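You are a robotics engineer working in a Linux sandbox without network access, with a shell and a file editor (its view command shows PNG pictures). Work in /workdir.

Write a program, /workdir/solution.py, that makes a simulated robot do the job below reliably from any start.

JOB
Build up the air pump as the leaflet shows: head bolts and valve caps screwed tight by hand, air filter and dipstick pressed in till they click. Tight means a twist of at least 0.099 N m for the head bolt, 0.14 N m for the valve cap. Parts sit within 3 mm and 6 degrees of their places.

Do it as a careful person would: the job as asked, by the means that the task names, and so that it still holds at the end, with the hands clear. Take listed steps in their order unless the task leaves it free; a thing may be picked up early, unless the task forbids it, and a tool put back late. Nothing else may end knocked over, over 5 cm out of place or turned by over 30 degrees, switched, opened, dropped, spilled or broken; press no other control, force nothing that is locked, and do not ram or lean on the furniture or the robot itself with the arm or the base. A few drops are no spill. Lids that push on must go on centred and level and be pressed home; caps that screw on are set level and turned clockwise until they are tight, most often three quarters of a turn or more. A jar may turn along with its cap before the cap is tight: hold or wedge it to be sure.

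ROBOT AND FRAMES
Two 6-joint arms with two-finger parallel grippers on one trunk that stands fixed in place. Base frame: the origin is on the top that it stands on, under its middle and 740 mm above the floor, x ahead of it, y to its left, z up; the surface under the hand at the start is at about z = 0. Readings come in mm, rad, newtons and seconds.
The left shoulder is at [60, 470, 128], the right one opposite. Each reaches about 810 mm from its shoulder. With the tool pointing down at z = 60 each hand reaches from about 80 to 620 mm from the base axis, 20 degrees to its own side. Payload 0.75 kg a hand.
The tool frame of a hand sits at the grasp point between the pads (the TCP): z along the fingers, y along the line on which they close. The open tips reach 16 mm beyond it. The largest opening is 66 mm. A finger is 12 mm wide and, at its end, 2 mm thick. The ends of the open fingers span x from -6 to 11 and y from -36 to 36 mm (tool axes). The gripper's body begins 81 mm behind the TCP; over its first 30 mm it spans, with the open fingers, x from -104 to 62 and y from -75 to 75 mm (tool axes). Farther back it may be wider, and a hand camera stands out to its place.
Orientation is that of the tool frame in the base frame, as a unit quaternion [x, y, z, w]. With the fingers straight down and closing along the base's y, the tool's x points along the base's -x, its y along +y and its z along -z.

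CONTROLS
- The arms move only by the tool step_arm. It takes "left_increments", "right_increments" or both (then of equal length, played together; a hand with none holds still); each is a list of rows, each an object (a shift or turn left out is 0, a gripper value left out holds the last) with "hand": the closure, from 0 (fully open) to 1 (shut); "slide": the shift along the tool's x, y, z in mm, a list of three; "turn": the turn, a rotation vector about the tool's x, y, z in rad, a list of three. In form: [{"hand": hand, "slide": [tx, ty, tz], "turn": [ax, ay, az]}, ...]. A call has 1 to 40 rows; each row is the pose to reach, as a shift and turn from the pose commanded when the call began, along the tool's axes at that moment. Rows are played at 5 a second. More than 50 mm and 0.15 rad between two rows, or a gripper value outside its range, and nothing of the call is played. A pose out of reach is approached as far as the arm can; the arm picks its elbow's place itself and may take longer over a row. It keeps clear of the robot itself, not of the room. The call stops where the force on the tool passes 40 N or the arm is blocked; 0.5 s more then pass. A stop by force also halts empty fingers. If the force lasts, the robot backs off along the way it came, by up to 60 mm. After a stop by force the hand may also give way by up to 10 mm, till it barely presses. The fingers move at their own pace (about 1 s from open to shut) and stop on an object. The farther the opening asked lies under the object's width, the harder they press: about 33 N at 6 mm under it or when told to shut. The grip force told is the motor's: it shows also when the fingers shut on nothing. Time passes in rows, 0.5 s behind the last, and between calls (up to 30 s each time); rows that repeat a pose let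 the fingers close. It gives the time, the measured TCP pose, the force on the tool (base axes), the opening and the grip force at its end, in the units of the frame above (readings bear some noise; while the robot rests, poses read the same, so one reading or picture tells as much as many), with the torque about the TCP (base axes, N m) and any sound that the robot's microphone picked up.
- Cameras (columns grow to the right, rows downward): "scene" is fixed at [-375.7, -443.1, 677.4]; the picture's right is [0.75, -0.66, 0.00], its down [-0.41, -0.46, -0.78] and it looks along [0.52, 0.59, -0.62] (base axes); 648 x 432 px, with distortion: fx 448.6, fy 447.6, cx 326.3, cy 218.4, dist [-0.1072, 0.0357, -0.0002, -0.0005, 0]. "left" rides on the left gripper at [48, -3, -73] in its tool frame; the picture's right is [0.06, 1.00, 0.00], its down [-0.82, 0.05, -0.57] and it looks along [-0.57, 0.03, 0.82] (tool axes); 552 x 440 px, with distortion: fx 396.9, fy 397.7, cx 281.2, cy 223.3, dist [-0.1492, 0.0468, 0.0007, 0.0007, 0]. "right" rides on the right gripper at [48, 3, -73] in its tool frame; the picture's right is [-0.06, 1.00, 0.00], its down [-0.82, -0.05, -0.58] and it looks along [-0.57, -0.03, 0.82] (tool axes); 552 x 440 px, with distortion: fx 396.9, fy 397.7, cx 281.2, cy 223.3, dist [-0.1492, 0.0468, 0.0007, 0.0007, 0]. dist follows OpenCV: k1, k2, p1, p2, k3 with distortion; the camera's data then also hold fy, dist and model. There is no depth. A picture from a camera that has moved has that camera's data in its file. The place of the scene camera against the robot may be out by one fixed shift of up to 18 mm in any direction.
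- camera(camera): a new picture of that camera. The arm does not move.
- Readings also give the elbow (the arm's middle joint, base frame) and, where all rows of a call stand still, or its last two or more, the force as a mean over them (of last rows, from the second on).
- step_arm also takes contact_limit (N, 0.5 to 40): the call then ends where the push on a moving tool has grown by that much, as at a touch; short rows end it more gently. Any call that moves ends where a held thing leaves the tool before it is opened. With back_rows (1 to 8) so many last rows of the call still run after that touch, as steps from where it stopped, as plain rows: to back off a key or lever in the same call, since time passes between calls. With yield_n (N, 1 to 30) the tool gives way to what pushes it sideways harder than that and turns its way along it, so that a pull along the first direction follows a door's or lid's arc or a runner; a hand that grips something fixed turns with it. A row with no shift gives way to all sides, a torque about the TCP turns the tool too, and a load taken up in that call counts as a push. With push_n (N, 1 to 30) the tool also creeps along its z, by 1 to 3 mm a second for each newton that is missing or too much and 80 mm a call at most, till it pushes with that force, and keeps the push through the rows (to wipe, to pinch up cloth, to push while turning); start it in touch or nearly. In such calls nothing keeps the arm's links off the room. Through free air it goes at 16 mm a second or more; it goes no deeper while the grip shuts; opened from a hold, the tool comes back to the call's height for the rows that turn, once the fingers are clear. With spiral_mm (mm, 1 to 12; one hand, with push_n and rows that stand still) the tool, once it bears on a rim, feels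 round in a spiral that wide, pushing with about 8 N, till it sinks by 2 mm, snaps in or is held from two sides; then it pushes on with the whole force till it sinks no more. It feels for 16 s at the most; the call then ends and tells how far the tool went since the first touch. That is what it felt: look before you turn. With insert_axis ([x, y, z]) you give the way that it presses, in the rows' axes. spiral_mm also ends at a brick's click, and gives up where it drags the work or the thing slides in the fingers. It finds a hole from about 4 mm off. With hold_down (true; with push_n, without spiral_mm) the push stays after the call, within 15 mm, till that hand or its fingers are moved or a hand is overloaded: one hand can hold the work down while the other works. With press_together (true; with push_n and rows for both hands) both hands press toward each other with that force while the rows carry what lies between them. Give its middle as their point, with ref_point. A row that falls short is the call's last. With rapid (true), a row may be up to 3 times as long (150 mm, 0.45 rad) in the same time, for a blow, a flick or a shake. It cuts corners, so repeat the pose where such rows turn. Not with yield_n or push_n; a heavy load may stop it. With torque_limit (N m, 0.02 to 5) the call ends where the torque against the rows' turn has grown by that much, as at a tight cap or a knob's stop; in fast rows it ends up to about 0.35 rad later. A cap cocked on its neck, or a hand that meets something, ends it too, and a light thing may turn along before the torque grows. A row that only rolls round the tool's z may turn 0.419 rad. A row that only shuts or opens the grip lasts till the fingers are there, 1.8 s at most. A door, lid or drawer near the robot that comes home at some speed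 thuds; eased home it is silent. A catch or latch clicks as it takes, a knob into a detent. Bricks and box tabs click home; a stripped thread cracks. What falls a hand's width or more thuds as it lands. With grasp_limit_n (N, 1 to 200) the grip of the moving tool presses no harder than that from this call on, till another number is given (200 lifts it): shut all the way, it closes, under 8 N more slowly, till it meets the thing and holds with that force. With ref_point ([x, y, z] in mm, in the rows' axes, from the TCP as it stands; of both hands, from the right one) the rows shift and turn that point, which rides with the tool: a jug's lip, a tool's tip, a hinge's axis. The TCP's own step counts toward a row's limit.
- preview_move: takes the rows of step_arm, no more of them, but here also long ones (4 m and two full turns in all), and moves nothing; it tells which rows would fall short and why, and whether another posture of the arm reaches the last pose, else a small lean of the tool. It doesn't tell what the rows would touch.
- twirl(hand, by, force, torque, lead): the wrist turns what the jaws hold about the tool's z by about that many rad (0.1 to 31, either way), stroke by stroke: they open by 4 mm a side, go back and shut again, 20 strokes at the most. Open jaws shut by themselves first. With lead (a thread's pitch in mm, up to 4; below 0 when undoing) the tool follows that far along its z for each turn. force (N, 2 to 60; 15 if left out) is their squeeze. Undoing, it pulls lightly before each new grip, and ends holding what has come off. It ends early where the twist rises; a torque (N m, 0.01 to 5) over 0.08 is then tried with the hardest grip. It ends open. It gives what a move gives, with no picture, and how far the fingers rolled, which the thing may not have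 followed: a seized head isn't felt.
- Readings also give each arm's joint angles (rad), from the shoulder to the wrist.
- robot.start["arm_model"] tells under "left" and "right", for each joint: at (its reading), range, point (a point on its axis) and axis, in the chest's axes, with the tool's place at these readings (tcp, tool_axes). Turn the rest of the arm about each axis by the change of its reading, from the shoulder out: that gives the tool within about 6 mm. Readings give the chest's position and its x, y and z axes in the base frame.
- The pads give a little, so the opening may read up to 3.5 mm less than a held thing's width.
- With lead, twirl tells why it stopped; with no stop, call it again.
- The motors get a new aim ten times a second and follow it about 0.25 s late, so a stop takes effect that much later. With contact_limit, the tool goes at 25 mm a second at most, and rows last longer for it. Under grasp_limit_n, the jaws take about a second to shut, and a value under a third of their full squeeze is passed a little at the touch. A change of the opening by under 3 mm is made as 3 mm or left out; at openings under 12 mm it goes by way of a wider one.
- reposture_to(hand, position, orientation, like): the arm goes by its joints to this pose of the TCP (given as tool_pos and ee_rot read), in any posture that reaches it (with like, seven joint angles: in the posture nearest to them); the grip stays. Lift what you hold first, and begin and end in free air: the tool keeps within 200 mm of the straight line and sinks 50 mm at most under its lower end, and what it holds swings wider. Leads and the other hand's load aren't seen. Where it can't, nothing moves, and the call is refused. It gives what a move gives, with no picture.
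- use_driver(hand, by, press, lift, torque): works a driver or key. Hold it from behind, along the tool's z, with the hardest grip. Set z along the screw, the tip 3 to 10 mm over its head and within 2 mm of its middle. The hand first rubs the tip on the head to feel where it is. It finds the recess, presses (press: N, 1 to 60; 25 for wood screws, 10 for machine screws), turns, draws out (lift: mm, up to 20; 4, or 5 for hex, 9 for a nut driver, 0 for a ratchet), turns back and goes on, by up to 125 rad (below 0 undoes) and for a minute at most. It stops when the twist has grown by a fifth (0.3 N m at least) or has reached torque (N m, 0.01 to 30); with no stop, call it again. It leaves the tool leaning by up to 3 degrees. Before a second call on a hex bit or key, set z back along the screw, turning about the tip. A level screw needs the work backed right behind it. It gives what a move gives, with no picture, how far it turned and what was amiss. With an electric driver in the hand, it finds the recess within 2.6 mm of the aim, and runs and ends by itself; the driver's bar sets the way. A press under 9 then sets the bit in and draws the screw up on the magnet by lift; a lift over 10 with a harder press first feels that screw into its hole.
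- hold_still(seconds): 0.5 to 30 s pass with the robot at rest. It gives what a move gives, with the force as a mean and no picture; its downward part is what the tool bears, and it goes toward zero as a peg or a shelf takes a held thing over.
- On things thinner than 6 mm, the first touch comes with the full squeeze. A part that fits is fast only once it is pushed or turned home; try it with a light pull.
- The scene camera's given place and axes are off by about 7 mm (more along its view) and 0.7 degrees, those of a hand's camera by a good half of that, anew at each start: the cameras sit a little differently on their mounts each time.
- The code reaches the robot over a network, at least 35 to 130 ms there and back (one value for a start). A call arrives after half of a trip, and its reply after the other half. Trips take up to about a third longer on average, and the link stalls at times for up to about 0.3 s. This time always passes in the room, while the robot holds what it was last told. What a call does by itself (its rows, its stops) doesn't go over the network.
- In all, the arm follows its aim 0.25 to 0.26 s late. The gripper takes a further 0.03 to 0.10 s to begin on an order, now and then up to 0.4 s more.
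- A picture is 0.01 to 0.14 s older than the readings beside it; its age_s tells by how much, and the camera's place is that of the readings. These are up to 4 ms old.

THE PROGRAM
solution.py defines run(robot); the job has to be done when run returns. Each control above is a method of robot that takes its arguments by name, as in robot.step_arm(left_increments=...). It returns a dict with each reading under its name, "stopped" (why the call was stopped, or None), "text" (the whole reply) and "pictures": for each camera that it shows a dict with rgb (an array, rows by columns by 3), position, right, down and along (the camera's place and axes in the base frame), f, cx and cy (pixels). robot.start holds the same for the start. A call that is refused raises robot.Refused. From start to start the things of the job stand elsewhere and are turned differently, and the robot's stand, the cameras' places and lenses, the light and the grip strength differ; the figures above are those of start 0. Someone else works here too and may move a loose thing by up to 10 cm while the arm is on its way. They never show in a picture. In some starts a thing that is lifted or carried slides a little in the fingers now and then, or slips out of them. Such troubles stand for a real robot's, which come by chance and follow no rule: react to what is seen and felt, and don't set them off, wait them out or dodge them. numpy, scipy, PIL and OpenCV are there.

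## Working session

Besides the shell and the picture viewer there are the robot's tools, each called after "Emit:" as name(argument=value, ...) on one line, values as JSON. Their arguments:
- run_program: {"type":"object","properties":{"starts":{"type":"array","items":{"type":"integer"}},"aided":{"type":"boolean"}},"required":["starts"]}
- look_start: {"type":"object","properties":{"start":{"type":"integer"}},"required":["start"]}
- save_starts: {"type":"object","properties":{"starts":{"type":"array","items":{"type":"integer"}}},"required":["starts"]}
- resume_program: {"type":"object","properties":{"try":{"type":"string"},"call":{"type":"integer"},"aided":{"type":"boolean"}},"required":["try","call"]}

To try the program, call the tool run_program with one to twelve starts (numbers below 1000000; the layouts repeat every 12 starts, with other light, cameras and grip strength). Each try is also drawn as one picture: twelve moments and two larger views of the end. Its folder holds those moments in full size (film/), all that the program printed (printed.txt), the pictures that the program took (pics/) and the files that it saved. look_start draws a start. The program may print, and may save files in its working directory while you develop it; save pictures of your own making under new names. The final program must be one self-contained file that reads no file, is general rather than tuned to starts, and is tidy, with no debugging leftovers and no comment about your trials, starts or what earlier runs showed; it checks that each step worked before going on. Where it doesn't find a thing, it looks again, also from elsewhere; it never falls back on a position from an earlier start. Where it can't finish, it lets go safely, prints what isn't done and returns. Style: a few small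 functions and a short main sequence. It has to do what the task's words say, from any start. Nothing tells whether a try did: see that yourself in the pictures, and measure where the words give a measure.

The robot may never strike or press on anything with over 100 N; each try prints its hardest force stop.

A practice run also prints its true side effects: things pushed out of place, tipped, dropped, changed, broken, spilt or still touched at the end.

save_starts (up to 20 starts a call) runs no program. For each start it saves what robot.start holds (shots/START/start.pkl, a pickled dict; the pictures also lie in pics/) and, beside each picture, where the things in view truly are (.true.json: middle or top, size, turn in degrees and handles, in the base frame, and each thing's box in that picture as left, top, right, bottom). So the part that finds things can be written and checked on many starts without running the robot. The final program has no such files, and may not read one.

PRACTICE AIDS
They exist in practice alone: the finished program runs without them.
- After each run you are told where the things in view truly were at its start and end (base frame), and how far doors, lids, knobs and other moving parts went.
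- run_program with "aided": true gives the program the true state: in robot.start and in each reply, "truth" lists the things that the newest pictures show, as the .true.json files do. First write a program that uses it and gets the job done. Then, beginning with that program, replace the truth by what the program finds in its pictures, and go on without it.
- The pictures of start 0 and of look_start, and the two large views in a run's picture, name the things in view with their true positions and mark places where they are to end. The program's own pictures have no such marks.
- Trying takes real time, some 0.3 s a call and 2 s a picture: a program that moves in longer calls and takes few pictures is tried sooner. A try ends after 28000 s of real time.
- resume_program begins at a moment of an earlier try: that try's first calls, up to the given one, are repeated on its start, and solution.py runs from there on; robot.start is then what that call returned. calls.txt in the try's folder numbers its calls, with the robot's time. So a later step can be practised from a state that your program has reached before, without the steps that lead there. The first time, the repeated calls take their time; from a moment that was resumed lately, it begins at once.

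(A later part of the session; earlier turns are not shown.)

```bash
cd /workdir; cat src/g_job.py; cat src/e_look.py
```

```text
# ----------------------------------------------------------------- the job

def set_up(bench):
    park(*bench.arms)
    scene = Picture(bench.robot.camera(camera='scene')['pictures']['scene'])
    find_pump(bench)
    for arm in bench.arms:
        calibrate(arm)
    find_leaflet(bench, scene)


def fit_piston(bench):
    arm, piston = inspect(bench, 'piston')
    for yaw in (-90, -30, -150, 30):
        view = look_at(arm, middle(piston), 150, yaw * arm.sign, 20)
        view.track(piston)
        facing_us = shift(*piston.pose[:3, 3]) @ turn(z=heading((view.camera.pose - piston.pose)[:, 3]) + 90)
        if turn_by_marks(view, piston, spins(facing_us, 3, 90)):
            break
    else:
        raise Trouble("the piston's bore does not show")
    grips = [(6 * G[1, 1] ** 2, G) for _, G in grips_at(34)]
    arm, place = take(bench, piston, grips, 36, bench.pump, spins(shift(z=PIN_Z - 16.9), 180), 70 * UP, spare=8, force=18)
    insert(arm, bench.pump, place, 25, 45)
    confirm(arm, let_go(arm, bench.pump, place))


def start_pin(bench):
    """Sets the pin into the piston as far as the fingers let it go."""
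    pump, piston = bench.pump, bench.all('piston')[0]
    arm, pin = inspect(bench, 'piston pin')
    for yaw, lean in ((60, 20), (90, 35)):
        track_all(look_at(arm, carry(pump.pose, (0, -10, PIN_Z)), 150, heading(pump.pose[:, 0]) + yaw, lean), bench)
    ways = [T @ turn(x=-90) @ turn(z=-90 - heading(pin.pose[2])) for T in spins(shift(), 180)]
    grips = [(abs(lean - 30) / 2, inv(way) @ hand_pose((0, -9.5, z), 90, lean) @ shift(1.3, 0, -16))
             for lean, z in ((15, -1.6), (20, -3), (25, -3), (30, -3), (35, -3)) for way in ways]
    axis = pump.pose[:3, 1]
    arm, place = take(bench, pin, grips, 9.8, pump, [shift(0, -12.5, PIN_Z) @ way for way in ways], -55 * axis, spare=8)
    insert(arm, pump, place, 20.5, 35, axis, step=1.5)
    piston.loosen(spread(.3, 1))
    confirm(arm, let_go(arm, pump, shift(y=1) @ place, away=-axis), play=6)


def push_pin(bench):
    """Pushes the pin on to the middle with the shut fingertips."""
    pump, pin, arm = bench.pump, bench.all('piston pin')[0], make_way(bench.arms[0])
    axis = pump.pose[:3, 1]

    def tips_at(y):
        return pump.pose @ hand_pose((0, y, PIN_Z - 2), 90, 45) @ shift(1.3, 0, -16)

    arm.travel(tips_at(-55))
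    track_all(arm.look(), bench)
    arm.open(0, 10)
    short = arm.feed(arm.tool, tips_at(-16.4), axis, step=2, push=8, longest=4)
    arm.nudge(-30 * axis, pace=3)
    pin.put(pump, shift(0, -short, PIN_Z) @ ALONG_Y, spread((.2, .2, 1), .1))
    track_all(look_at(arm, carry(pump.pose, (0, -15, PIN_Z)), 130, heading(axis), 40), bench)
    if short > 2:
        raise Trouble('the piston pin sticks out')


def fit_barrel(bench):
    arm, barrel = inspect(bench, 'barrel')
    if not any(turn_by_marks(view, barrel, spins(barrel.pose, 90, 180))
               for view in (look_at(arm, middle(barrel), 170, lean=lean) for lean in (-15, 0, 15)) if view.track(barrel)):
        raise Trouble("the barrel's dowels do not show")
    arm, place = take(bench, barrel, grips_at(46, yaws=range(0, 360, 90)), 58, bench.pump, spins(shift(z=DECK), 180), 90 * UP)
    insert(arm, bench.pump, place, 41, 48)
    confirm(arm, let_go(arm, bench.pump, place))


def fit_head(bench):
    _, head = inspect(bench, 'head')
    arm, place = take(bench, head, grips_at(19, yaws=(90, 270)), 58, bench.pump, spins(shift(z=BARREL_TOP), 180), 70 * UP)
    insert(arm, bench.pump, place, 6, 64)
    confirm(arm, let_go(arm, bench.pump, place))


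def on_head(bench, x, y, z):
    """The head, and the place on it that has these coordinates on the pump."""
    head = bench.all('head')[0]
    return head, shift(*np.sign(head.local[0, 0]) * np.array([x, y]), z - BARREL_TOP)


def mounted_at(bench, name, x, y):
    return min(bench.all(name), key=lambda part: norm(middle(part)[:2] - carry(bench.pump.pose, (x, y, 0))[:2]))


def set_bolt(bench, hole):
    _, bolt = inspect(bench, 'head bolt')
    head, place = on_head(bench, *hole, 58)
    grips = grips_at(95, 0, range(0, 360, 60), (0, 4, -8, -14)) + grips_at(92, 13.5, ROUND, (-58, -65, -72))
    aside = 15 * np.sign(hole[0])
    arm, place = take(bench, bolt, grips, 13, head, spins(place, 20), (aside, 0, 96))
    insert(arm, head, place, 70, 26, aside=aside, step=3)
    confirm(arm, let_go(arm, head, place @ shift(z=-4)))


def screw_bolt(bench, hole):
    screw(bench, mounted_at(bench, 'head bolt', *hole), 107, 15, .16, 46)


def drop_in(bench, name, seat, height, rest, force):
    """Lets a valve or spring slide into its seat."""
    _, part = inspect(bench, name)
    head, place = on_head(bench, *seat, SEAT_TOP - height + 7)
    arm, place = take(bench, part, grips_at(height, 13), 15, head, spins(place), 30 * UP, force=force, without=[head])
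    insert(arm, head, place, height - 7, 25)
    return arm, let_go(arm, head, place @ shift(z=rest - BARREL_TOP - place[2, 3]), 4)


def brass_in_seat(view, valve):
    """Whether it is more yellow down where the valve belongs than on the seat's rim."""
    T, picture = inv(view.camera.pose) @ valve.pose, view.picture
    inner, rim = view.shown(valve, T, ring(4, 14))[2], picture.outline(carry_edges(T, ring(9, 23)))[1]
    return len(inner) > 3 and picture.yellowness(inner) > picture.yellowness(rim) + .18


def fit_valve(bench, seat):
    arm, valve = drop_in(bench, 'valve', seat, 10.5, 113, 14)
    views = (look_at(eye, middle(valve), 140, lean=lean) for eye in bench.nearest_first(valve) for lean in (-12, -25))
    if not any(brass_in_seat(track_all(view, bench), valve) for view in itertools.chain([arm.look()], views)):
        confirm(arm, valve)


def fit_spring(bench, seat):
    confirm(*drop_in(bench, 'valve spring', seat, 11.5, 127, 10))


def set_cap(bench, seat):
    _, cap = inspect(bench, 'valve cap')
    head, place = on_head(bench, *seat, 133.5)
    arm, place = take(bench, cap, grips_at(16, 12), 30, head, spins(place), 40 * UP, spare=4, force=14)
    insert(arm, head, place, 8.5, 26, step=1.5)
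    confirm(arm, let_go(arm, head, place, 4))


def screw_cap(bench, seat):
    screw(bench, mounted_at(bench, 'valve cap', *seat), 30, 29.5, .21, 129, push=4, lift=10)


def fit_filter(bench):
    _, part = inspect(bench, 'air filter')
    head, place = on_head(bench, 0, 0, 118.5)
    arm, place = take(bench, part, grips_at(50, 4, leans=range(-50, 51, 10)), 43, head, spins(place), 45 * UP)
    insert(arm, head, place, 9.5, 35)
    press(arm, head, place)
    let_go(arm, head, place)


def stand_up(bench, dipstick):
    """Puts the dipstick back in its stand, since no grip on it as it lies has room at the filler."""
    stand = bench.all('stand')[0]
    grips = grips_at(35, 9, ROUND, (-50, -58, -65, -72, 50, 60))
    arm, place = take(bench, dipstick, grips, 20, stand, spins(shift(z=4)), 50 * UP, force=14, without=[stand])
    insert(arm, stand, place, 26, 22)
    let_go(arm, stand, place).put(None, stand.pose @ place, spread(2, 3))
    stand.put(dipstick, inv(place), np.zeros(6))
    look_closely(bench, dipstick)


def fit_dipstick(bench):
    _, part = inspect(bench, 'dipstick')
    if tilt(part.pose) > 45 and bench.all('stand'):
        stand_up(bench, part)
    grips = grips_at(36, 11, leans=range(15, 60, 5))
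    arm, place = take(bench, part, grips, 20, bench.pump, spins(shift(*FILLER[:2], 12.5), 10), 45 * UP, spare=4)
    insert(arm, bench.pump, place, 24.5, 18)
    press(arm, bench.pump, place)
    let_go(arm, bench.pump, place, 4)


STEPS = [(set_up,), (fit_piston,), (start_pin,), (push_pin,), (fit_barrel,), (fit_head,),
         *itertools.product((set_bolt, screw_bolt), BOLT_HOLES),
         *itertools.product((fit_valve, fit_spring, set_cap, screw_cap), SEATS),
         (fit_filter,), (fit_dipstick,)]


def attempt(bench, step, *args):
    """Does a step; after trouble it frees the hands, looks anew and tries again. Tells whether it worked."""
    for try_no in range(8):
        try:
            if try_no:
                clear(*bench.arms)
                find_pump(bench)
            step(bench, *args)
            return True
        except (Trouble, bench.robot.Refused) as trouble:
            print(f'{step.__name__}: {trouble}')
    return False


def run(robot):
    bench, to_do = Bench(robot), list(STEPS)
    while to_do and attempt(bench, *to_do[0]):
        to_do.pop(0)
    with contextlib.suppress(Trouble, robot.Refused):
        clear(*bench.arms)
        park(*bench.arms)
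    print('Not done: ' + ', '.join(step[0].__name__ for step in to_do) if to_do else 'The pump is built up.')


# ----------------------------------------------------------------- looking

def choose(arm, choices, opening, without=(), least=0):
    """Of the choices (cost, tool poses, ...), the cheapest one with room that the arm reaches, or None."""
    def key(T):
        return (T.round(2) + 0).tobytes()

    poses = {key(T): T for choice in choices for T in choice[1]}
    efforts = {k: effort(arm, T) for k, T in poses.items()}
    rooms = {k: arm.room(T, opening, without) for k, T in poses.items() if efforts[k] < np.inf}
    ranking = []
    for choice in choices:
        keys = [key(T) for T in choice[1]]
        room = min(rooms.get(k, -np.inf) for k in keys)
        if room > least:
            ranking.append((choice[0] + 2 * np.mean([efforts[k] for k in keys]) - room, keys, choice))
    reached = {}
    for _, keys, choice in sorted(ranking, key=lambda entry: entry[0]):
        for k in keys:
            if k not in reached and len(reached) < 60 and all(reached.get(other, True) for other in keys):
                reached[k] = arm.reaches(poses[k])
        if all(reached.get(k) for k in keys):
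            return choice
    return None


def effort(arm, T):
    """A small cost for a turned wrist, a leaning hand and a stretched arm."""
    q = arm.angles(T)
    return np.inf if q is None else abs(arm.swing(T)[1]) / 40 + angle(T[:3, 2], -UP) / 8 + 20 * max(.95 - q[2], 0)


def park(*arms):
    for arm in arms:
        rest = hand_pose((230, 400 * arm.sign, 260), -30 * arm.sign)
        if norm((rest - arm.tool.pose)[:3, 3]) > 30:
            arm.travel(rest, arm.widest)


def make_way(arm):
    park(*(other for other in arm.bench.arms if other is not arm))
    return arm


def look_at(arm, point, distance, yaw=None, lean=-10):
    """Looks at a point from as near the given side as the arm can."""
    yaw = arm.swing(shift(*point))[0] if yaw is None else yaw
    for farther in (0, 50):
        choices = [(abs(a) / 6 + abs(b) / 3, [arm.viewpoint(point, yaw + a, lean + b, distance + farther)])
                   for a in range(-160, 181, 20) for b in (-15, 0, 15)]
        choice = choose(make_way(arm), choices, arm.widest, least=10)
        if choice:
            arm.travel(choice[1][0], arm.widest)
            break
    return arm.look()


def as_one(view, bench, without=None):
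    """The pump with all that is on it as one thing, and the view of it; only the large parts lend it their edges."""
    mounted = [part for part in bench.things if part.parent is bench.pump and part is not without]
    large = [part for part in mounted if part.name in ('barrel', 'head')]
    whole = copy.copy(bench.pump)
    whole.shape = Shape([whole.shape.edges] + [carry_edges(part.local, part.shape.edges) for part in large],
                        whole.shape.lumps + [carry(part.local, lump) for part in mounted for lump in part.shape.lumps])
    return View(view.picture, view.camera, [thing for thing in view.things if thing not in (bench.pump, *mounted)]), whole


def track_pump(view, bench, without=None):
    """Takes the pump into the belief, also if it has slid; tells whether the picture agrees with it."""
    view, whole = as_one(view, bench, without)
    return (view.track(whole, .55) or len(view.shown(whole, inv(view.camera.pose) @ whole.pose)[0]) < 60
            or view.track(whole, .45, jump=(bench.pump, level_spread(whole.pose, 5, 5))))


def track_all(view, bench, strict=False):
    """Takes the pump, its parts and the loose parts that show well into the belief."""
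    if not track_pump(view, bench) and strict:
        raise Trouble('the pump is not where it was')
    for part in bench.all(*KINDS):
        if part.parent is bench.pump and part.name != 'valve':
            view.track(part)
        elif part.parent is None and view.shows(part):
            view.track(part, .5)
    return view


def overviews(arm, turn_no):
    """Views of the arm's half of the bench from above; in each round they are taken from elsewhere."""
    aside, yaw = ((0, 0), (45, 60), (-45, -60))[turn_no % 3]
    for x, y in ((150, 70), (10, 130), (10, 290), (110, 260), (220, 310), (220, 170)):
        yield look_at(arm, np.array([x + aside, (y + abs(aside)) * arm.sign, 0]), 310, (yaw - 90) * arm.sign, -20)


def find_pump(bench):
    """Looks over the bench till the pump shows."""
    pump, least = bench.pump, .45 if any(part.parent for part in bench.all('barrel')) else .58
    for turn_no, arm in itertools.product(range(3), bench.arms):
        for view in overviews(arm, turn_no):
            view, whole = as_one(view, bench)
            fits, last = [], pump.pose
            for guess in guesses(from_above(view), whole.shape, spins(shift(), 6), 3) + [last]:
                for whole.local in spins(guess, 180):
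                    pump.put(None, last, level_spread(whole.local, 20, 5))
                    fits.append((view.fit(whole)[0] if view.shows(whole) else 0, whole.local))
            match, T = max(fits, key=lambda fit: fit[0])
            if match > least:
                pump.put(None, T, level_spread(T, 20, 5))
                return track_pump(view, bench)
    raise Trouble('the crankcase was not found')


def calibrate(arm):
    """Looks at the crankcase from several sides, which shows the errors of the arm."""
    pump = arm.bench.pump
    for yaw, lean, distance in ((0, -20, 230), (-60, -10, 180), (-100, 10, 170), (0, 15, 160),
                                (60, -10, 180), (100, 10, 170), (0, -15, 150)):
        if not look_at(arm, carry(pump.pose, (0, 0, DECK)), distance, arm.swing(pump.pose)[0] + yaw, lean).track(pump):
            find_pump(arm.bench)


def find_leaflet(bench, picture):
    """Once the leaflet is found in the scene's picture, the hands may use the far side of the bench up to it."""
    view = View(picture, Frame(bench.belief, None, picture.read_pose, spread(12, .7)), [])
    leaflet = Frame(bench.belief, None, shift(330, 30), spread((40, 80, 0), (0, 0, 9)), 'leaflet')
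    view.track(bench.pump, .5)
    if view.track(leaflet, .45):
        bench.forget(bench.all('unseen')[0])
        bench.add('leaflet', leaflet.pose @ shift(-15))


def find_parts(bench):
    """Looks over the bench till the place of every part is known; one that was lost may have fallen over."""
    def missing():
        return [name for name, kind in KINDS.items() if len(bench.all(name)) < kind.count]

    for turn_no in range(4):
        wanted = {name: all_rests(name) if name in bench.lost else KINDS[name].rests for name in missing()}
        if not wanted:
            return
        views = [Snapshot(track_all(view, bench), wanted) for arm in bench.arms for view in overviews(arm, turn_no)]
        for name in wanted:
            for score, T in candidates(bench, views, name)[:8]:
                if score > .32 and name in missing() and is_free(bench, name, T):
                    part, kind = bench.add(name, T, level_spread(T, 5, 5)), KINDS[name]
                    if name in bench.lost and not examine(bench, part):
                        bench.forget(part)
                    elif kind.holder and norm((part.pose - kind.rests[0])[2, 2:] * (10, 1)) < 2:
                        bench.add(kind.holder, inv(part.pose) @ shift(*part.pose[:2, 3]), parent=part)
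    if missing():
        raise Trouble('not found: ' + ', '.join(missing()))


def examine(bench, part):
    """Finds out from three sides which way up a part lies; tells whether it is there at all."""
    name, shape, arm = part.name, part.shape, bench.nearest_first(part)[0]
    views = [Snapshot(look_at(arm, middle(part), 140 + shape.radius, arm.swing(part.pose)[0] + yaw, lean), {})
             for yaw, lean in ((0, -25), (100, 5), (-100, 5))]
    others = [thing for thing in bench.things if thing is not part]
    rough = [[view.likeness(name, shift(*middle(part)[:2]) @ T, others) for view in views] for T in all_rests(name)]
    slack, verdicts = spread(2, 4) * (shape.radius > 30), []
    for pairs in sorted(rough, key=lambda pairs: -sum(score for score, _ in pairs))[:12]:
        fits, T = [], max(pairs, key=lambda pair: pair[0])[1]
        for view in views:
            fits += filter(None, [view.judge(name, T, others, np.hypot(level_spread(T, 5, 6), slack))])
            T = fits[0][1] if fits else T
        verdicts.append((sum((match - .35) * count for match, _, count in fits), sum(fit[0] for fit in fits) / max(len(fits), 2), T))
    _, match, T = max(verdicts, key=lambda verdict: verdict[0])
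    part.put(None, T, np.hypot(level_spread(T, 3, 4), slack))
    return match > .45


def look_closely(bench, part):
    """Takes a loose part into the belief from close by; gives the nearer arm."""
    arm = bench.nearest_first(part)[0]
    for lean in (-10, 10):
        view = look_at(arm, middle(part), 190, lean=lean)
        if view.track(part, .45, jump=(part, level_spread(part.pose, 8, 8))):
            track_all(view, bench)
            return arm
    bench.lose(part)


def turn_by_marks(view, part, poses):
    """Gives the part the one of these poses in which its marks show, if there is one."""
    clarity, T = max(((view.clarity(part, T), T) for T in poses), key=lambda pair: pair[0])
    if clarity > .45:
        part.put(None, T, level_spread(T, 1, 3))
    return clarity > .45 and view.track(part)
```

```bash
cd /workdir; cat src/d_find.py; cat dev/hooks.py; cat dev/extra.py; cat dev/g.sh
```

```text
# ----------------------------------------------------------------- finding

def spins(T, step=15, span=360):
    """The pose turned about the upright through its origin, step by step."""
    return [shift(*T[:3, 3]) @ turn(z=a) @ shift(*-T[:3, 3]) @ T for a in np.arange(0, span, step) - span // 2 // step * step]


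def tilt(T):
    return angle(T[:3, 2], UP)


def on_top(shape, T):
    """The pose moved so that the shape rests on the bench's top, with its middle over the origin."""
    lowest = carry(T, np.vstack([shape.cloud, shape.edges[:, :3]]))[:, 2].min()
    return shift(*-carry(T, shape.middle)[:2], -lowest) @ T


ROUND = range(0, 360, 30)
Kind = collections.namedtuple('Kind', 'count rests holder falls sides width waist reach')
Kind.__doc__ = """How many there are of a part, how it is laid out and in what, and at which tilts it may lie after a fall.
It is then taken from one of the sides, across its width at the height of its waist, with the fingertips reaching past."""
KINDS = {
    'barrel': Kind(1, spins(shift(), 10, 90), None, (17, 36, 60, 90, 130, 168, 180), (0, 90, 180, 270), 58, 25, 14),
    'head': Kind(1, spins(shift(), 6, 180), None, (180,), (90, 270), 58, 11, 7),
    'piston': Kind(1, [shift()], None, (90, 180), ROUND, 36, 17, 13),
    'air filter': Kind(1, [shift(z=20)], 'rack', (71, 90, 180), ROUND, 43, 48, 7),
    'valve cap': Kind(2, [shift()], None, (90, 180), ROUND, 30, 11, 7),
    'valve spring': Kind(2, [shift()], None, (90,), ROUND, 15, 7.5, 3),
    'head bolt': Kind(4, spins(shift(z=5), 20, 60), 'rack', (88,), ROUND, 14, 90, 2.5),
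    'piston pin': Kind(1, spins(shift(z=20.8) @ ALONG_Y, 15, 180), 'cradle', (90,), ROUND, 10, 0, 2),
    'dipstick': Kind(1, [shift(z=4)], 'stand', (90, 180), ROUND, 20, 33, 5),
    'valve': Kind(2, [shift()], None, (90,), ROUND, 15, 7, 3),
}


@functools.lru_cache(None)
def all_rests(name):
    """How a part may lie once it has been lost."""
    kind, shape = KINDS[name], SHAPES[name]
    fallen = [spin @ on_top(shape, turn(y=pitch) @ turn(z=90)) for pitch in kind.falls
              for spin in spins(shift(), 360 if pitch == 180 and kind.sides is ROUND else min(15, 360 // shape.radius))]
    return kind.rests + fallen


def from_above(view, size=640, focus=380):
    """The picture as it would be if the camera looked straight down."""
    eye = view.camera.pose
    cx, cy = size / 2 - focus * eye[:2, 2] / eye[2, 2] * (-1, 1)
    u, v = np.meshgrid(np.arange(size) - cx, np.arange(size) - cy)
    pixels = view.picture.project(np.c_[u.ravel(), -v.ravel(), np.full(u.size, -focus)] @ eye[:3, :3])
    rgb = cv2.remap(view.picture.rgb, pixels.reshape(size, size, 2).astype(np.float32), None, cv2.INTER_CUBIC)
    return Picture(dict(rgb=rgb, f=focus, cx=cx, cy=cy, position=eye[:3, 3], right=(1, 0, 0), down=(0, -1, 0), along=-UP))


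def guesses(plan, shape, rests, count):
    """Poses that a part may have, from the outline of its top in a picture from above."""
    eye, half, depths, best, which = plan.read_pose, plan.size[0] // 2, [], 0, 0
    for k, rest in enumerate(rests):
        T = inv(eye) @ shift(*eye[:2, 3]) @ rest
        edges = carry_edges(T, shape.edges_from(inv(T)[:3, 3]))
        points, pixels, normals = plan.outline(edges[np.abs(edges[:, 5]) < .5])
        top = ~shape.hides(inv(T)[:3, 3], carry(inv(T), points))
        depths.append(np.median(points[top, 2]))
        top &= points[:, 2] < depths[-1] + 8
        some = np.flatnonzero(top)[::top.sum() // 100 + 1]
        score = plan.slide(pixels[some] - plan.centre + half, normals[some], half)
        best, which = np.maximum(best, score), np.where(score > best, k, which)
    v, u = np.nonzero((best == cv2.dilate(best, np.ones((15, 15)))) & (best > .3))
    places = (np.c_[u, v] - plan.centre) / plan.focus * (1, -1) * np.array(depths)[which[v, u], None] + eye[:2, 3]
    return [shift(*places[k]) @ rests[which[v[k], u[k]]] for k in np.argsort(-best[v, u])[:count]]


class Snapshot(View):
    """A view kept for later, with its camera taken as exact and with its guesses for the wanted parts."""

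    def __init__(self, view, wanted):
        belief, plan, fingers = Belief(), from_above(view), view.things[-1]
        super().__init__(view.picture, Frame(belief, None, view.camera.pose), [])
        self.probe, self.fingers = Frame(belief), Frame(belief, None, fingers.pose)
        self.fingers.shape = fingers.shape
        self.guesses = {name: guesses(plan, SHAPES[name], rests, 30) for name, rests in wanted.items()}

    def suppose(self, name, T, things, sigma=np.zeros(6)):
        """The pixels and normals of the edges that a part at T would show."""
        self.probe.shape, self.things = SHAPES[name], things + [self.fingers]
        self.probe.put(None, T, sigma)
        return self.shown(self.probe, inv(self.camera.pose) @ T)[2:]

    def likeness(self, name, T, things):
        """A quick, rough match of a guess, and the guess slid to where it matches best."""
        pixels, normals = self.suppose(name, T, things)
        if len(pixels) < 12:
            return 0, T
        score, eye, centre = self.picture.slide(pixels, normals, 25), self.camera.pose, middle(self.probe)
        pixel = self.picture.project(carry(inv(eye), [centre])) + cv2.minMaxLoc(score)[3] - 25
        ray, sight = eye[:3, :3] @ self.picture.rays(pixel)[0], centre - eye[:3, 3]
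        return score.max(), shift(*ray * sight[2] / ray[2] - sight) @ T

    def in_sight(self, name, T, things):
        self.suppose(name, T, things)
        return self.shows(self.probe)

    def judge(self, name, T, things, sigma):
        """The match, the fitted pose and the number of edge points of a guess, or None if too much of it is hidden."""
        count = len(self.suppose(name, T, things, sigma)[0])
        match, change, _ = self.fit(self.probe, 1) if self.shows(self.probe) else (0, None, None)
        if not match:
            return None
        T = self.probe.locate(change)[0]
        pixels = self.picture.project(carry(inv(self.camera.pose) @ T, SHAPES[name].cloud))
        return match * (self.picture.green(pixels) == (name == 'valve spring')), T, count


def is_free(bench, name, T):
    """Whether a part could be at T: on the near part of the bench, and inside no other."""
    x, y, _ = carry(T, SHAPES[name].middle)
    return -100 < x < 330 and abs(y) < 450 and bench.room(SHAPES[name], T, bench.all('rack', 'stand', 'cradle', 'unseen'), 0) > -3


def candidates(bench, views, name):
    """The (score, pose) of all that looks like the part in these views, the best first."""
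    def judge(view, T):
        return view.judge(name, T, bench.things, level_spread(T, 3, 4))

    def place(T):
        return carry(T, SHAPES[name].middle)

    found = []
    for view in views:
        open_guesses = (T for T in view.guesses[name] if is_free(bench, name, T) and view.in_sight(name, T, bench.things))
        for T in itertools.islice(open_guesses, 5 + KINDS[name].count):
            if name in bench.lost:
                poses = (shift(*place(T)[:2]) @ rest for rest in all_rests(name))
                T = max((view.likeness(name, pose, bench.things) for pose in poses), key=lambda pair: pair[0])[1]
            first = judge(view, T)
            if first and first[0] > .37:
                fits = [first] + list(filter(None, (judge(other, first[1]) for other in views if other is not view)))
                doubt = sum(.1 for old in bench.lost.get(name, ()) if norm(old - place(T)) < 12)
                found.append(((sum(fit[0] for fit in fits) + .3) / (len(fits) + 1) - doubt, first[1]))
    found.sort(key=lambda pair: -pair[0])
    return [pair for k, pair in enumerate(found) if all(norm(place(pair[1]) - place(T)) > 10 for _, T in found[:k])]


# ===================================================================== DEV
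import pickle, time, os, io, traceback
np.set_printoptions(linewidth=200, precision=2, suppress=True, floatmode='fixed')
NAMES = {'cylinder barrel': 'barrel', 'cylinder head': 'head', 'brass valve': 'valve'}
LOGF = open('log.txt', 'w')
def log(*a):
    LOGF.write(f'[{DEV.n}] ' + ' '.join(map(str, a)) + '\n'); LOGF.flush()
_print = print
def print(*a):
    log('PRINT', *a); _print(f'[{DEV.n}]', *a)
class DevRobot:
    def __init__(s, robot, n=0):
        s.robot, s.n, s.start, s.bench, s.lastpic, s.newtruth, s.Refused, s.step, s.rep = robot, n, robot.start, None, 0, [], robot.Refused, 0, robot.start
    def __getattr__(s, name):
        f = getattr(s.robot, name)
        def call(**kw):
            s.n += 1
            rep = f(**kw)
            if name == 'camera':
                s.lastpic = s.n; s.newtruth = rep.get('truth') or []
                if isinstance(s.newtruth, dict): s.newtruth = s.newtruth.get('things', [])
            elif name == 'preview_move':
                if 'every row' not in rep['text']: log('preview', rep['text'][:120])
            elif name != 'step_arm' or rep['stopped'] or 'short' in rep['text'] or 'heard' in rep['text'] or 'out of reach' in rep['text']:
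                log('TEXT', name, {k: v for k, v in kw.items() if 'incr' not in k}, ' | '.join(l for l in rep['text'].split('\n') if not l.startswith(('left', 'right', 'chest', 'clock')))[:400])
            if name == 'step_arm': s.rep = rep
            return rep
        return call
def dev_pose(T):
    return f'{T[:3,3]} r{np.degrees(untwist(T)[3:])}'
_play = Arm.play
def play(s, aims, opening=None, **o):
    flush_look(); done = _play(s, aims, opening, **o); rep = DEV.rep
    f = s.held or s.tool
    T = inv(s.bench.pump.pose) @ f.pose
    if rep['clock'] > OPT.get('clock', 3400): _print('out of dev time'); raise SystemExit
    log(s.side[0], len(aims), f.name or 'tcp', T[:3, 3], 'z', T[:2, 2] * 57.3, f'yaw {(facing(s.tool.pose)+180)%360-180:.0f}', 'lag', (s.aim - s.read)[:3, 3], 'F', s.force.round(), f'M {-s.moment @ s.read[:3, 2]:.2f} w', s.opening, rep[s.side + '_finger_force'])
    return done
Arm.play = play
_fit = View.fit
def fit(v, *a):
    r = _fit(v, *a); v.__dict__.setdefault('ms', []).append(r[0]); return r
View.fit = fit
_track = View.track
def track(v, thing, least=.4, jump=None):
    before = inv(v.camera.pose) @ thing.pose
    v.ms = []; ok = _track(v, thing, least, jump); match = v.ms[-1] if v.ms[-1] > v.ms[0] + .05 else v.ms[0]
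    if thing.name == 'crankcase': thing = DEV.bench.pump
    after = inv(v.camera.pose) @ thing.pose
    if match > 0 or jump:
        pump = DEV.bench.pump if DEV.bench else None
        held = thing.parent is not None and thing.parent.parent is not None and thing.name
        ref = thing.parent.parent.pose if held else pump.pose if pump and thing.parent is pump else np.eye(4)
        log('  track', 'held' if held else 'loose' if thing.parent is None else 'on', thing.name, f'{match:.2f}', 'moved', v.camera.pose[:3, :3] @ (after - before)[:3, 3], 'at', dev_pose(inv(ref) @ thing.pose))
    return ok
View.track = track
_clarity = View.clarity
def clarity(v, thing, T):
    c = _clarity(v, thing, T); v.__dict__.setdefault('cl', []).append(round(float(c), 2)); return c
View.clarity = clarity
_look = Arm.look
LOOKS = []
def flush_look():
    if LOOKS and 'v' in LOOKS[-1]:
        v = LOOKS[-1].pop('v'); LOOKS[-1].update(cam=v.camera.pose, things=[(t.name, t.pose) for t in v.things], tool=v.camera.parent.pose)
        if hasattr(v, 'cl'): log('  clarity', v.cl)
def look(s):
    flush_look(); v = _look(s)
    LOOKS.append(dict(n=DEV.n, side=s.side, v=v, opening=s.opening, truth=DEV.newtruth, held=s.held and s.held.name, step=DEV.step)); return v
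Arm.look = look
def tell(name, near=None):
    near = DEV.bench.pump.pose[:2, 3] if near is None else near
    got = [(o['centre'], o['yaw'], o.get('tilt'), o['foot_top_z']) for o in DEV.newtruth if NAMES.get(o['name'], o['name']) == name and norm(np.array(o['centre'][:2]) - near) < 65]
    if got: log('TRUTH', name, got)
_sits = sits
def sits(arm, part, wanted, *a):
    r = _sits(arm, part, wanted, *a); log('SITS', part.name, r, (part.local - wanted)[:3, 3], f'{angle(part.local[:3, 2], wanted[:3, 2]):.1f}'); tell(part.name); return r
_candidates = candidates
def candidates(bench, views, name):
    r = _candidates(bench, views, name); log('CAND', name, ' '.join(f'{s:.2f}@{T[0,3]:.0f},{T[1,3]:.0f},{T[2,3]:.0f}' for s, T in r[:9])); return r
_examine = examine
def examine(bench, part):
    _j, got = Snapshot.judge, []
    def judge(v, name, T, things, sigma):
        r = _j(v, name, T, things, sigma); got.append(f'{tilt(r[1]):.0f}/{heading(r[1][:3, 2]):.0f}:{r[0]:.2f}x{r[2]}' if r else '-'); return r
    Snapshot.judge = judge; r = _examine(bench, part); Snapshot.judge = _j
    log('EXAMINE', part.name, r, middle(part), f'tilt {tilt(part.pose):.0f} toward {heading(part.pose[:3, 2]):.0f}'); tell(part.name, middle(part)[:2])
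    log('  hyps', ' | '.join(' '.join(got[k:k + 3]) for k in range(0, len(got), 3))); return r
_choose = choose
def choose(arm, choices, opening, without=(), least=0):
    c = _choose(arm, choices, opening, without, least)
    if c is None: log('NOCHOICE', arm.side, len(choices))
    elif len(c) > 2: log('CHOICE', arm.side, [f'{arm.room(T, opening, without):.1f}/{arm.swing(T)[1]:.0f}/{angle(T[:3, 2], -UP):.0f}' for T in c[1]])
    return c
class Pk(pickle.Pickler):
    def persistent_id(s, o):
        if o is DEV: return ('dev',)
        if isinstance(o, type) and globals().get(o.__name__) is o and o.__module__ == Bench.__module__: return ('cls', o.__name__)
        if isinstance(o, Shape): return ('shape', next((k for k, v in SHAPES.items() if v is o), None))
    def reducer_override(s, o):
        if type(o).__module__ == Bench.__module__ and not isinstance(o, type): return (object.__new__, (type(o),), o.__dict__)
        return NotImplemented
class Upk(pickle.Unpickler):
    def persistent_load(s, p):
        return DEV if p[0] == 'dev' else globals()[p[1]] if p[0] == 'cls' else SHAPES.get(p[1])
_attempt, ALL_STEPS = attempt, list(STEPS)
if 'order' in OPT: STEPS[1:] = [ALL_STEPS[k + 1] for k in OPT['order']]
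def attempt(bench, step, *args):
    if step is set_up: return _attempt(bench, step)
    flush_look(); pickle.dump(LOOKS, open('looks.pkl', 'wb'))
    DEV.step = ALL_STEPS.index((step, *args)) - 1
    if DEV.step >= OPT.get('until', 99): raise SystemExit
    Pk(open(f'state_{DEV.n}_{DEV.step}.pkl', 'wb')).dump(bench)
    log('=== step', DEV.step, step.__name__, args, f'clock {DEV.rep["clock"]:.0f} real {time.time() - DEV.t0:.0f} cpu {time.process_time():.0f}')
    ok = _attempt(bench, step, *args)
    if step is push_pin: tell('piston pin'); tell('piston'); log('TRUTH', [o['centre'] for o in DEV.newtruth if o['name'] == 'crankcase'])
    DEV.step += 1
    if not ok and 'order' in OPT and DEV.step > 5: print('FAILED', step.__name__); ok = True
    return ok
_Bench_init = Bench.__init__
def bench_init(s, robot):
    _Bench_init(s, robot); DEV.bench = s
Bench.__init__ = bench_init
_run = run
def run(robot):
    global DEV
    DEV = DevRobot(robot, OPT.get('call', 0)); DEV.t0 = time.time()
    try:
        if 'state' in OPT:
            bench = DEV.bench = Upk(open(OPT['state'], 'rb')).load()
            DEV.step = int(OPT['state'][:-4].split('_')[-1]); bench.__dict__.setdefault('lost', collections.defaultdict(list)); bench.__dict__.setdefault('tried', [])
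            for code in OPT['steps']:
                if code != 'all': exec(code, globals(), dict(bench=bench))
            if 'all' in OPT['steps']:
                ok = all(attempt(bench, *step) for step in STEPS[DEV.step + 1:])
                park(*bench.arms); print('The pump is built up.' if ok else 'Not done')
        else:
            _run(DEV)
    except SystemExit:
        pass
    except Exception:
        log(traceback.format_exc()); _print(traceback.format_exc()[-120:])
    flush_look(); pickle.dump(LOOKS, open('looks.pkl', 'wb'))

def save(bench):
    flush_look(); Pk(open(f'state_{DEV.n}_{DEV.step}.pkl', 'wb')).dump(bench); log('SAVED')
_insert, DROPPED = insert, set()
def insert(arm, base, place, mouth, hover, axis=-UP, **kw):
    mask = OPT.get('drop', 0)
    if OPT.get('drops'):
        pool = [k for k in range(23) if mask >> k & 1]
        mask = sum(1 << int(k) for k in np.random.default_rng(int(abs(sum(DEV.start['left_tool_pos'])) * 10) + OPT.get('seed', 0)).choice(pool, OPT['drops'], replace=False))
    if mask >> DEV.step & 1 and DEV.step not in DROPPED:
        DROPPED.add(DEV.step); part, bench = arm.held, arm.bench
        rng = np.random.default_rng(int(abs(part.pose[0, 3]) * 1000) + OPT.get('seed', 0))
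        for _ in range(60):
            a, b = part.pose[:3, 3], bench.pump.pose[:3, 3]
            p = a + (b - a) * rng.uniform(.05, .6) + rng.normal(0, 15, 3); p[2] = rng.uniform(50, 110)
            T = shift(*p) @ turn(z=rng.uniform(-40, 40)) @ shift(*-a) @ arm.tool.pose @ turn(y=rng.uniform(-45, 45))
            if bench.room(part.shape, shift(*p[:2]), [part], 15) >= 15 and arm.room(T, 40) >= 15 and arm.reaches(T): break
        arm.travel(T); arm.held = None; log('PRINT dev drop', part.name, middle(part))
        arm.open(arm.opening + 20); bench.lose(part, 'was dropped on purpose')
    return _insert(arm, base, place, mouth, hover, axis, **kw)
#!/bin/bash
# g.sh run... : the main events
for r in "$@"; do echo "## $r"; grep "PRINT\|EXAMINE\|TRUTH\|TEXT\|Error\|=== step\|CAND\|NOCHOICE" /workdir/runs/$r/log.txt | grep -v "torque_limit" | cut -c1-${W:-170}; done
```

```bash
cd /workdir; cat src/b_belief.py
```

```text
# ------------------------------------------------------------------ belief

class Belief:
    """A Kalman filter over a tree of frames; each frame has six error terms."""

    def __init__(self):
        self.frames, self.cov = [], np.zeros((0, 0))

    def add(self, frame):
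        self.frames.append(frame)
        self.cov = np.pad(self.cov, (0, 6))
        return slice(len(self.cov) - 6, len(self.cov))

    def accept(self, change, cov):
        for frame in self.frames:
            frame.correct(change[frame.slot])
        self.cov = (cov + cov.T) / 2


def spread(mm, degrees):
    return np.r_[np.broadcast_to(mm, 3), np.radians(np.broadcast_to(degrees, 3))]


def level_spread(T, mm, degrees):
    """The same for a thing at T that can only slide and turn on a level top."""
    return np.sqrt(spread((mm, mm, .1), (.05, .05, degrees)) ** 2 @ np.kron(np.eye(2), T[:3, :3] ** 2))


class Frame:
    """An uncertain pose on a parent frame, or on the bench; it may have a shape."""

    def __init__(self, belief, parent=None, pose=np.eye(4), sigma=np.zeros(6), name=None):
        self.belief, self.slot = belief, belief.add(self)
        self.name, self.shape = name, SHAPES.get(name)
        self.put(parent, pose, sigma)

    def put(self, parent, pose, sigma):
        self.parent, self.local = parent, pose
        self.fade(0, sigma)

    def fade(self, keep, sigma):
        """Keeps a share of what is known about this frame, and fills up with sigma."""
        cov = self.belief.cov
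        cov[self.slot] *= keep
        cov[:, self.slot] *= keep
        self.loosen(np.sqrt(1 - keep ** 2) * sigma)

    def loosen(self, sigma):
        self.belief.cov[self.slot, self.slot] += np.diag(sigma ** 2)

    def correct(self, change):
        if change.any():
            self.local = self.local @ twist(change)

    def link(self, base, change):
        T = base @ self.local @ twist(change)
        return T, adjoint(T)

    def locate(self, change):
        """The pose under a change of the errors, and its rates by all the errors."""
        base, rates = self.parent.locate(change) if self.parent else (np.eye(4), np.zeros((6, len(change))))
        T, rates[:, self.slot] = self.link(base, change[self.slot])
        return T, rates

    @property
    def pose(self):
        return (self.parent.pose if self.parent else np.eye(4)) @ self.local


def middle(thing):
    return carry(thing.pose, thing.shape.middle)


class Joints(Frame):
    """The six joints of an arm; their errors are offsets of the angles read."""
    USED = [0, 1, 3, 4, 5, 6]

    def __init__(self, belief, base, model, tcp):
        self.rest, self.limits = np.array(model['at'])[self.USED], np.array(model['range'])[self.USED]
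        self.points = np.array(model['point'])[self.USED] + np.subtract(tcp, model['tcp'])
        self.axes = np.array(model['axis'])[self.USED]
        self.axes /= norm(self.axes, axis=1, keepdims=True)
        self.end = shift(*tcp)
        self.end[:3, :3] = Rotation.from_matrix(np.transpose(model['tool_axes'])).as_matrix()
        self.read, self.offsets = self.rest.copy(), np.zeros(6)
        super().__init__(belief, base, self.end, np.radians([.7, .7, .7, 2.5, 2, 3.5]))

    def forward(self, q):
        T, rates = np.eye(4), np.zeros((6, 6))
        for j, (point, axis) in enumerate(zip(self.points, self.axes)):
            rates[3:, j], rates[:3, j] = T[:3, :3] @ axis, carry(T, point)
            step = twist(np.r_[0, 0, 0, axis * (q[j] - self.rest[j])])
            step[:3, 3] = point - step[:3, :3] @ point
            T = T @ step
        rates[:3] = np.cross(rates[:3].T, rates[3:].T).T
        return T @ self.end, rates

    def inverse(self, T, q):
        """The angles near q that give the pose, or None."""
        for _ in range(40):
            now, rates = self.forward(q)
            step = np.linalg.lstsq(rates, adjoint(now) @ untwist(inv(now) @ T), rcond=None)[0]
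            q = q + step / max(1, np.abs(step).max() / .4)
            if np.abs(step).max() < 1e-5:
                return q
        return None

    def correct(self, change):
        self.offsets = self.offsets + change
        self.local = self.forward(self.read + self.offsets)[0]

    def link(self, base, change):
        T, rates = self.forward(self.read + self.offsets + change)
        return base @ T, adjoint(base) @ rates


# ---------------------------------------------------------------- pictures

class Picture:
    """A camera picture with its lens and its colour gradients."""
    BINS = 12

    def __init__(self, data):
        self.rgb = data['rgb']
        self.size = np.array(self.rgb.shape[1::-1])
        self.focus = np.array([data['f'], data.get('fy', data['f'])])
        self.centre = np.array([data['cx'], data['cy']])
        self.dist = np.array(data.get('dist', np.zeros(5)), float)
        self.read_pose = shift(*data['position'])
        self.read_pose[:3, :3] = Rotation.from_matrix(np.c_[data['right'], data['down'], data['along']]).as_matrix()
        r, g, b = cv2.split(16 * np.sqrt(self.rgb.astype(np.float32) + 8))
        tones = cv2.GaussianBlur(cv2.merge([(r + g + b) / 3, 1.5 * (r - g), .6 * (r + g - 2 * b)]), (0, 0), .8)
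        self.gx, self.gy = cv2.Sobel(tones, -1, 1, 0) / 8, cv2.Sobel(tones, -1, 0, 1) / 8

    def project(self, points):
        k, x = self.dist, points[:, :2] / points[:, 2:].clip(1)
        r2 = (x ** 2).sum(1, keepdims=True).clip(max=2)
        bent = x * (1 + k[0] * r2 + k[1] * r2 ** 2) + 2 * x.prod(1, keepdims=True) * k[2:4] + (r2 + 2 * x ** 2) * k[3:1:-1]
        return bent * self.focus + self.centre

    def rays(self, pixels):
        x = (np.reshape(pixels, (-1, 1, 2)) - self.centre) / self.focus
        x = cv2.undistortPoints(x, np.eye(3), self.dist).reshape(-1, 2)
        return np.c_[x, np.ones(len(x))] / np.hypot(1, norm(x, axis=1, keepdims=True))

    def inside(self, points, pixels, margin=4):
        return (points[:, 2] > 20) & (pixels > margin).all(1) & (pixels < self.size - 1 - margin).all(1)

    def outline(self, edges):
        """Edges in the camera's frame as points in space, pixels and pixel normals."""
        points, tangent, radius = edges[:, :3], edges[:, 3:6], edges[:, 6:]
        side = np.cross(tangent, points)
        reach = norm(side, axis=1, keepdims=True) + 1e-9
        k = (radius / reach).clip(-.99, .99)
        points = points + radius * (side * np.sqrt(1 - k * k) + np.cross(tangent, side) * k) / reach
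        pixels = self.project(points)
        along = self.project(points + .1 * tangent) - pixels
        return points, pixels, along[:, ::-1] * [1, -1] / (norm(along, axis=1, keepdims=True) + 1e-9)

    def edges_near(self, pixels, normals, reach):
        """How far along each normal the likeliest edge lies, and how clear it is (0 to 1)."""
        s = np.arange(-reach - .5, reach + .6, .5)
        nx, ny = normals[:, :1, None], normals[:, 1:, None]
        gx = gy = 0
        for aside in (-1, 0, 1):
            at = (pixels + aside * normals[:, ::-1] * [1, -1])[:, None] + s[:, None] * normals[:, None]
            gx = gx + cv2.remap(self.gx, at.astype(np.float32), None, cv2.INTER_LINEAR) / 3
            gy = gy + cv2.remap(self.gy, at.astype(np.float32), None, cv2.INTER_LINEAR) / 3
        across = norm(gx * nx + gy * ny, axis=2)
        clean = (across - norm(gx * ny - gy * nx, axis=2)).clip(0)[:, 1:-1]
        clean *= (across[:, 1:-1] >= across[:, :-2]) & (across[:, 1:-1] > across[:, 2:])
        i, j = np.arange(len(pixels)), (np.sqrt(clean) * np.exp(-1.4 * (s[1:-1] / reach) ** 2)).argmax(1)
        a, b, c = across[i, j], across[i, j + 1], across[i, j + 2]
        offset = s[j + 1] + .25 * ((a - c) / (a - 2 * b + c).clip(max=-1e-6)).clip(-1, 1)
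        return offset, clean[i, j] ** 2 / (clean[i, j] ** 2 + 2.5 ** 2)

    def edge_maps(self):
        """For each direction, how clear an edge passes close by each pixel (0 to 255)."""
        g = [norm(self.gx * float(np.cos(a)) + self.gy * float(np.sin(a)), axis=2)
             for a in np.arange(self.BINS) * np.pi / self.BINS]
        clean = [(g[k] - g[k - self.BINS // 2]).clip(0) for k in range(self.BINS)]
        return [cv2.GaussianBlur(cv2.dilate(np.uint8(255 * c / (c + 4)), np.ones((3, 3))), (0, 0), 1.2) for c in clean]

    def colours(self, pixels):
        return cv2.remap(self.rgb, pixels[:, None].astype(np.float32), None, cv2.INTER_LINEAR)[:, 0].T.astype(float)

    def green(self, pixels):
        """Whether there is much green among these pixels."""
        r, g, b = self.colours(pixels)
        return np.mean(g > 1.1 * np.maximum(r, b) + 5) > .15

    def yellowness(self, pixels):
        r, _, b = np.median(self.colours(pixels), axis=1)
        return (r - b) / (r + b + 20)

    def slide(self, pixels, normals, reach):
        """The match of an outline for each shift of up to reach pixels."""
        score = np.zeros((2 * reach + 1, 2 * reach + 1), np.int32)
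        bins = np.round(np.arctan2(normals[:, 1], normals[:, 0]) / np.pi * self.BINS).astype(int) % self.BINS
        for k, (u, v) in zip(bins, pixels.round().astype(int) - reach):
            patch = self.edge_maps[k][max(v, 0):max(v + 2 * reach + 1, 0), max(u, 0):max(u + 2 * reach + 1, 0)]
            score[max(-v, 0):, max(-u, 0):][:patch.shape[0], :patch.shape[1]] += patch - np.int16([38])
        return np.float32(score / len(pixels) + 38) / 255


class View:
    """A picture just taken by a camera frame, with the things that may show in it."""

    def __init__(self, picture, camera, things):
        self.picture, self.camera, self.things, self.belief = picture, camera, things, camera.belief

    def relative(self, thing, change):
        """The thing's pose in the camera's frame, and its rates there."""
        (eye, eye_rates), (T, rates) = self.camera.locate(change), thing.locate(change)
        return inv(eye) @ T, adjoint(inv(eye)) @ (rates - eye_rates)

    def seen(self, thing, T, points, pixels):
        """Which points of a thing at T are in the picture and hidden by nothing."""
        ok = self.picture.inside(points, pixels)
        to_camera = inv(self.camera.pose)
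        for other in [thing] + [t for t in self.things if t is not thing]:
            place = T if other is thing else to_camera @ other.pose
            middle = carry(place, other.shape.middle)
            t = (points @ middle / (points ** 2).sum(1)).clip(0, 1)
            near = ok & (norm(points * t[:, None] - middle, axis=1) < other.shape.radius)
            if near.any():
                ok[near] = ~other.shape.hides(inv(place)[:3, 3], carry(inv(place), points[near]))
        return ok

    def shown(self, thing, T, edges=None):
        """The edges that show, with their points, pixels and normals; those that fall together count once."""
        edges = thing.shape.edges_from(inv(T)[:3, 3]) if edges is None else edges
        points, pixels, normals = self.picture.outline(carry_edges(T, edges))
        ok = np.flatnonzero(self.seen(thing, T, points, pixels))
        ok = np.sort(ok[np.unique(pixels[ok] // 3 @ (1, 1000), return_index=True)[1]])
        return edges[ok], points[ok], pixels[ok], normals[ok]

    def shows(self, thing):
        """Whether the picture holds most of the side of the thing that faces the camera."""
        T = inv(self.camera.pose) @ thing.pose
        points, pixels, _ = self.picture.outline(carry_edges(T, thing.shape.edges))
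        in_front = ~thing.shape.hides(inv(T)[:3, 3], carry(inv(T), points))
        return self.seen(thing, T, points, pixels).sum() > .7 * in_front.sum()

    def clarity(self, thing, T):
        """How clearly the thing's marks show where they would be if it stood at T (0 to 1)."""
        _, _, pixels, normals = self.shown(thing, inv(self.camera.pose) @ T, thing.shape.marks)
        if len(pixels) < 10:
            return 0.
        offset, clear = self.picture.edges_near(pixels, normals, 3)
        return np.mean(clear * np.exp(-(offset / 2) ** 2))

    def pixel_rates(self, points, pixels):
        rates = np.stack([self.picture.project(points + .01 * e) - pixels for e in np.eye(3)], axis=2) / .01
        return np.concatenate([rates, np.cross(points[:, None], rates)], axis=2)

    def solve(self, thing, change, edges, goals, weights, scale, rounds):
        """The change of the errors that brings these edges onto their goals."""
        cov = self.belief.cov
        for _ in range(rounds):
            T, rates = self.relative(thing, change)
            points, pixels, normals = self.picture.outline(carry_edges(T, edges))
            J = np.einsum('ni,nij->nj', normals, self.pixel_rates(points, pixels))
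            miss = ((goals - pixels) * normals).sum(1)
            w = weights / (1 + (miss / scale) ** 2) ** 2 / max(1.5, scale) ** 2
            H = J.T @ (w[:, None] * J)
            gain = cov @ rates.T @ inv(np.eye(6) + H @ rates @ cov @ rates.T)
            change = gain @ (J.T @ (w * miss) + H @ rates @ change)
        return change, cov - gain @ H @ rates @ cov

    def starts(self, thing, count):
        """Changes of the errors to begin a fit from, after a search as wide as the doubt."""
        zero = np.zeros(len(self.belief.cov))
        T, rates = self.relative(thing, zero)
        edges, points, pixels, _ = self.shown(thing, T)
        if len(edges) < 12:
            return []
        doubt, J = rates @ self.belief.cov @ rates.T, self.pixel_rates(points, pixels)
        width = np.sqrt(np.einsum('nij,jk,nik->n', J, doubt, J).mean())
        if width < 1.5:
            return [zero]
        drift = J.mean(0) @ doubt @ J.mean(0).T + np.eye(2)
        bend = np.sqrt(np.einsum('nij,jk,nik->n', J - J.mean(0), doubt, J - J.mean(0)).mean())
        reach = int(min(3.5 * np.sqrt(drift.diagonal().max()) + 2, 120))
        grid = np.stack(np.meshgrid(*[np.arange(-reach, reach + 1)] * 2), axis=2)
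        penalty = .006 * np.einsum('uvi,ij,uvj->uv', grid, inv(drift), grid)
        edges, found = edges[::len(edges) // 130 + 1], []
        centre = self.picture.outline(carry_edges(T, edges))[1].mean(0)
        draws = np.random.default_rng(0).multivariate_normal(np.zeros(6), doubt, int(min(4 * bend ** 2, 150)) + 1,
                                                             check_valid='ignore')
        for draw in np.vstack([np.zeros(6), 1.2 * draws]):
            _, pixels, normals = self.picture.outline(carry_edges(twist(draw) @ T, edges))
            pixels += centre - pixels.mean(0)
            score = self.picture.slide(pixels, normals, reach) - penalty
            found.append((score.max(), pixels + grid.reshape(-1, 2)[score.argmax()]))
        found.sort(key=lambda f: -f[0])
        return [self.solve(thing, zero, edges, goals, np.full(len(edges), 1e4), 300, 4)[0] for _, goals in found[:count]]

    def refine(self, thing, change):
        """Fits the thing's edges; gives the match (0 to 1), the change and its covariance."""
        for reach in (6, 4, 3, 2, 2):
            edges, _, pixels, normals = self.shown(thing, self.relative(thing, change)[0])
            if len(edges) < 12:
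                return 0., change, None
            offset, clear = self.picture.edges_near(pixels, normals, reach)
            change, cov = self.solve(thing, change, edges, pixels + offset[:, None] * normals, clear, reach / 2, 2)
        return float(np.mean(clear * np.exp(-(offset / 1.3) ** 2))), change, cov

    def fit(self, thing, count=3):
        fits = [self.refine(thing, change) for change in self.starts(thing, count)]
        return max(fits, key=lambda f: f[0], default=(0., None, None))

    def track(self, thing, least=.4, jump=None):
        """Takes the thing's fit into the belief if it matches; it may have jumped by (frame, sigma)."""
        match, change, cov = self.fit(thing)
        if jump:
            before = self.belief.cov.copy()
            jump[0].loosen(jump[1])
            far = self.fit(thing, 6)
            self.belief.cov = before
            if far[0] > match + .05:
                match, change, cov = far
        if match >= least:
            self.belief.accept(change, cov)
        return match >= least
```

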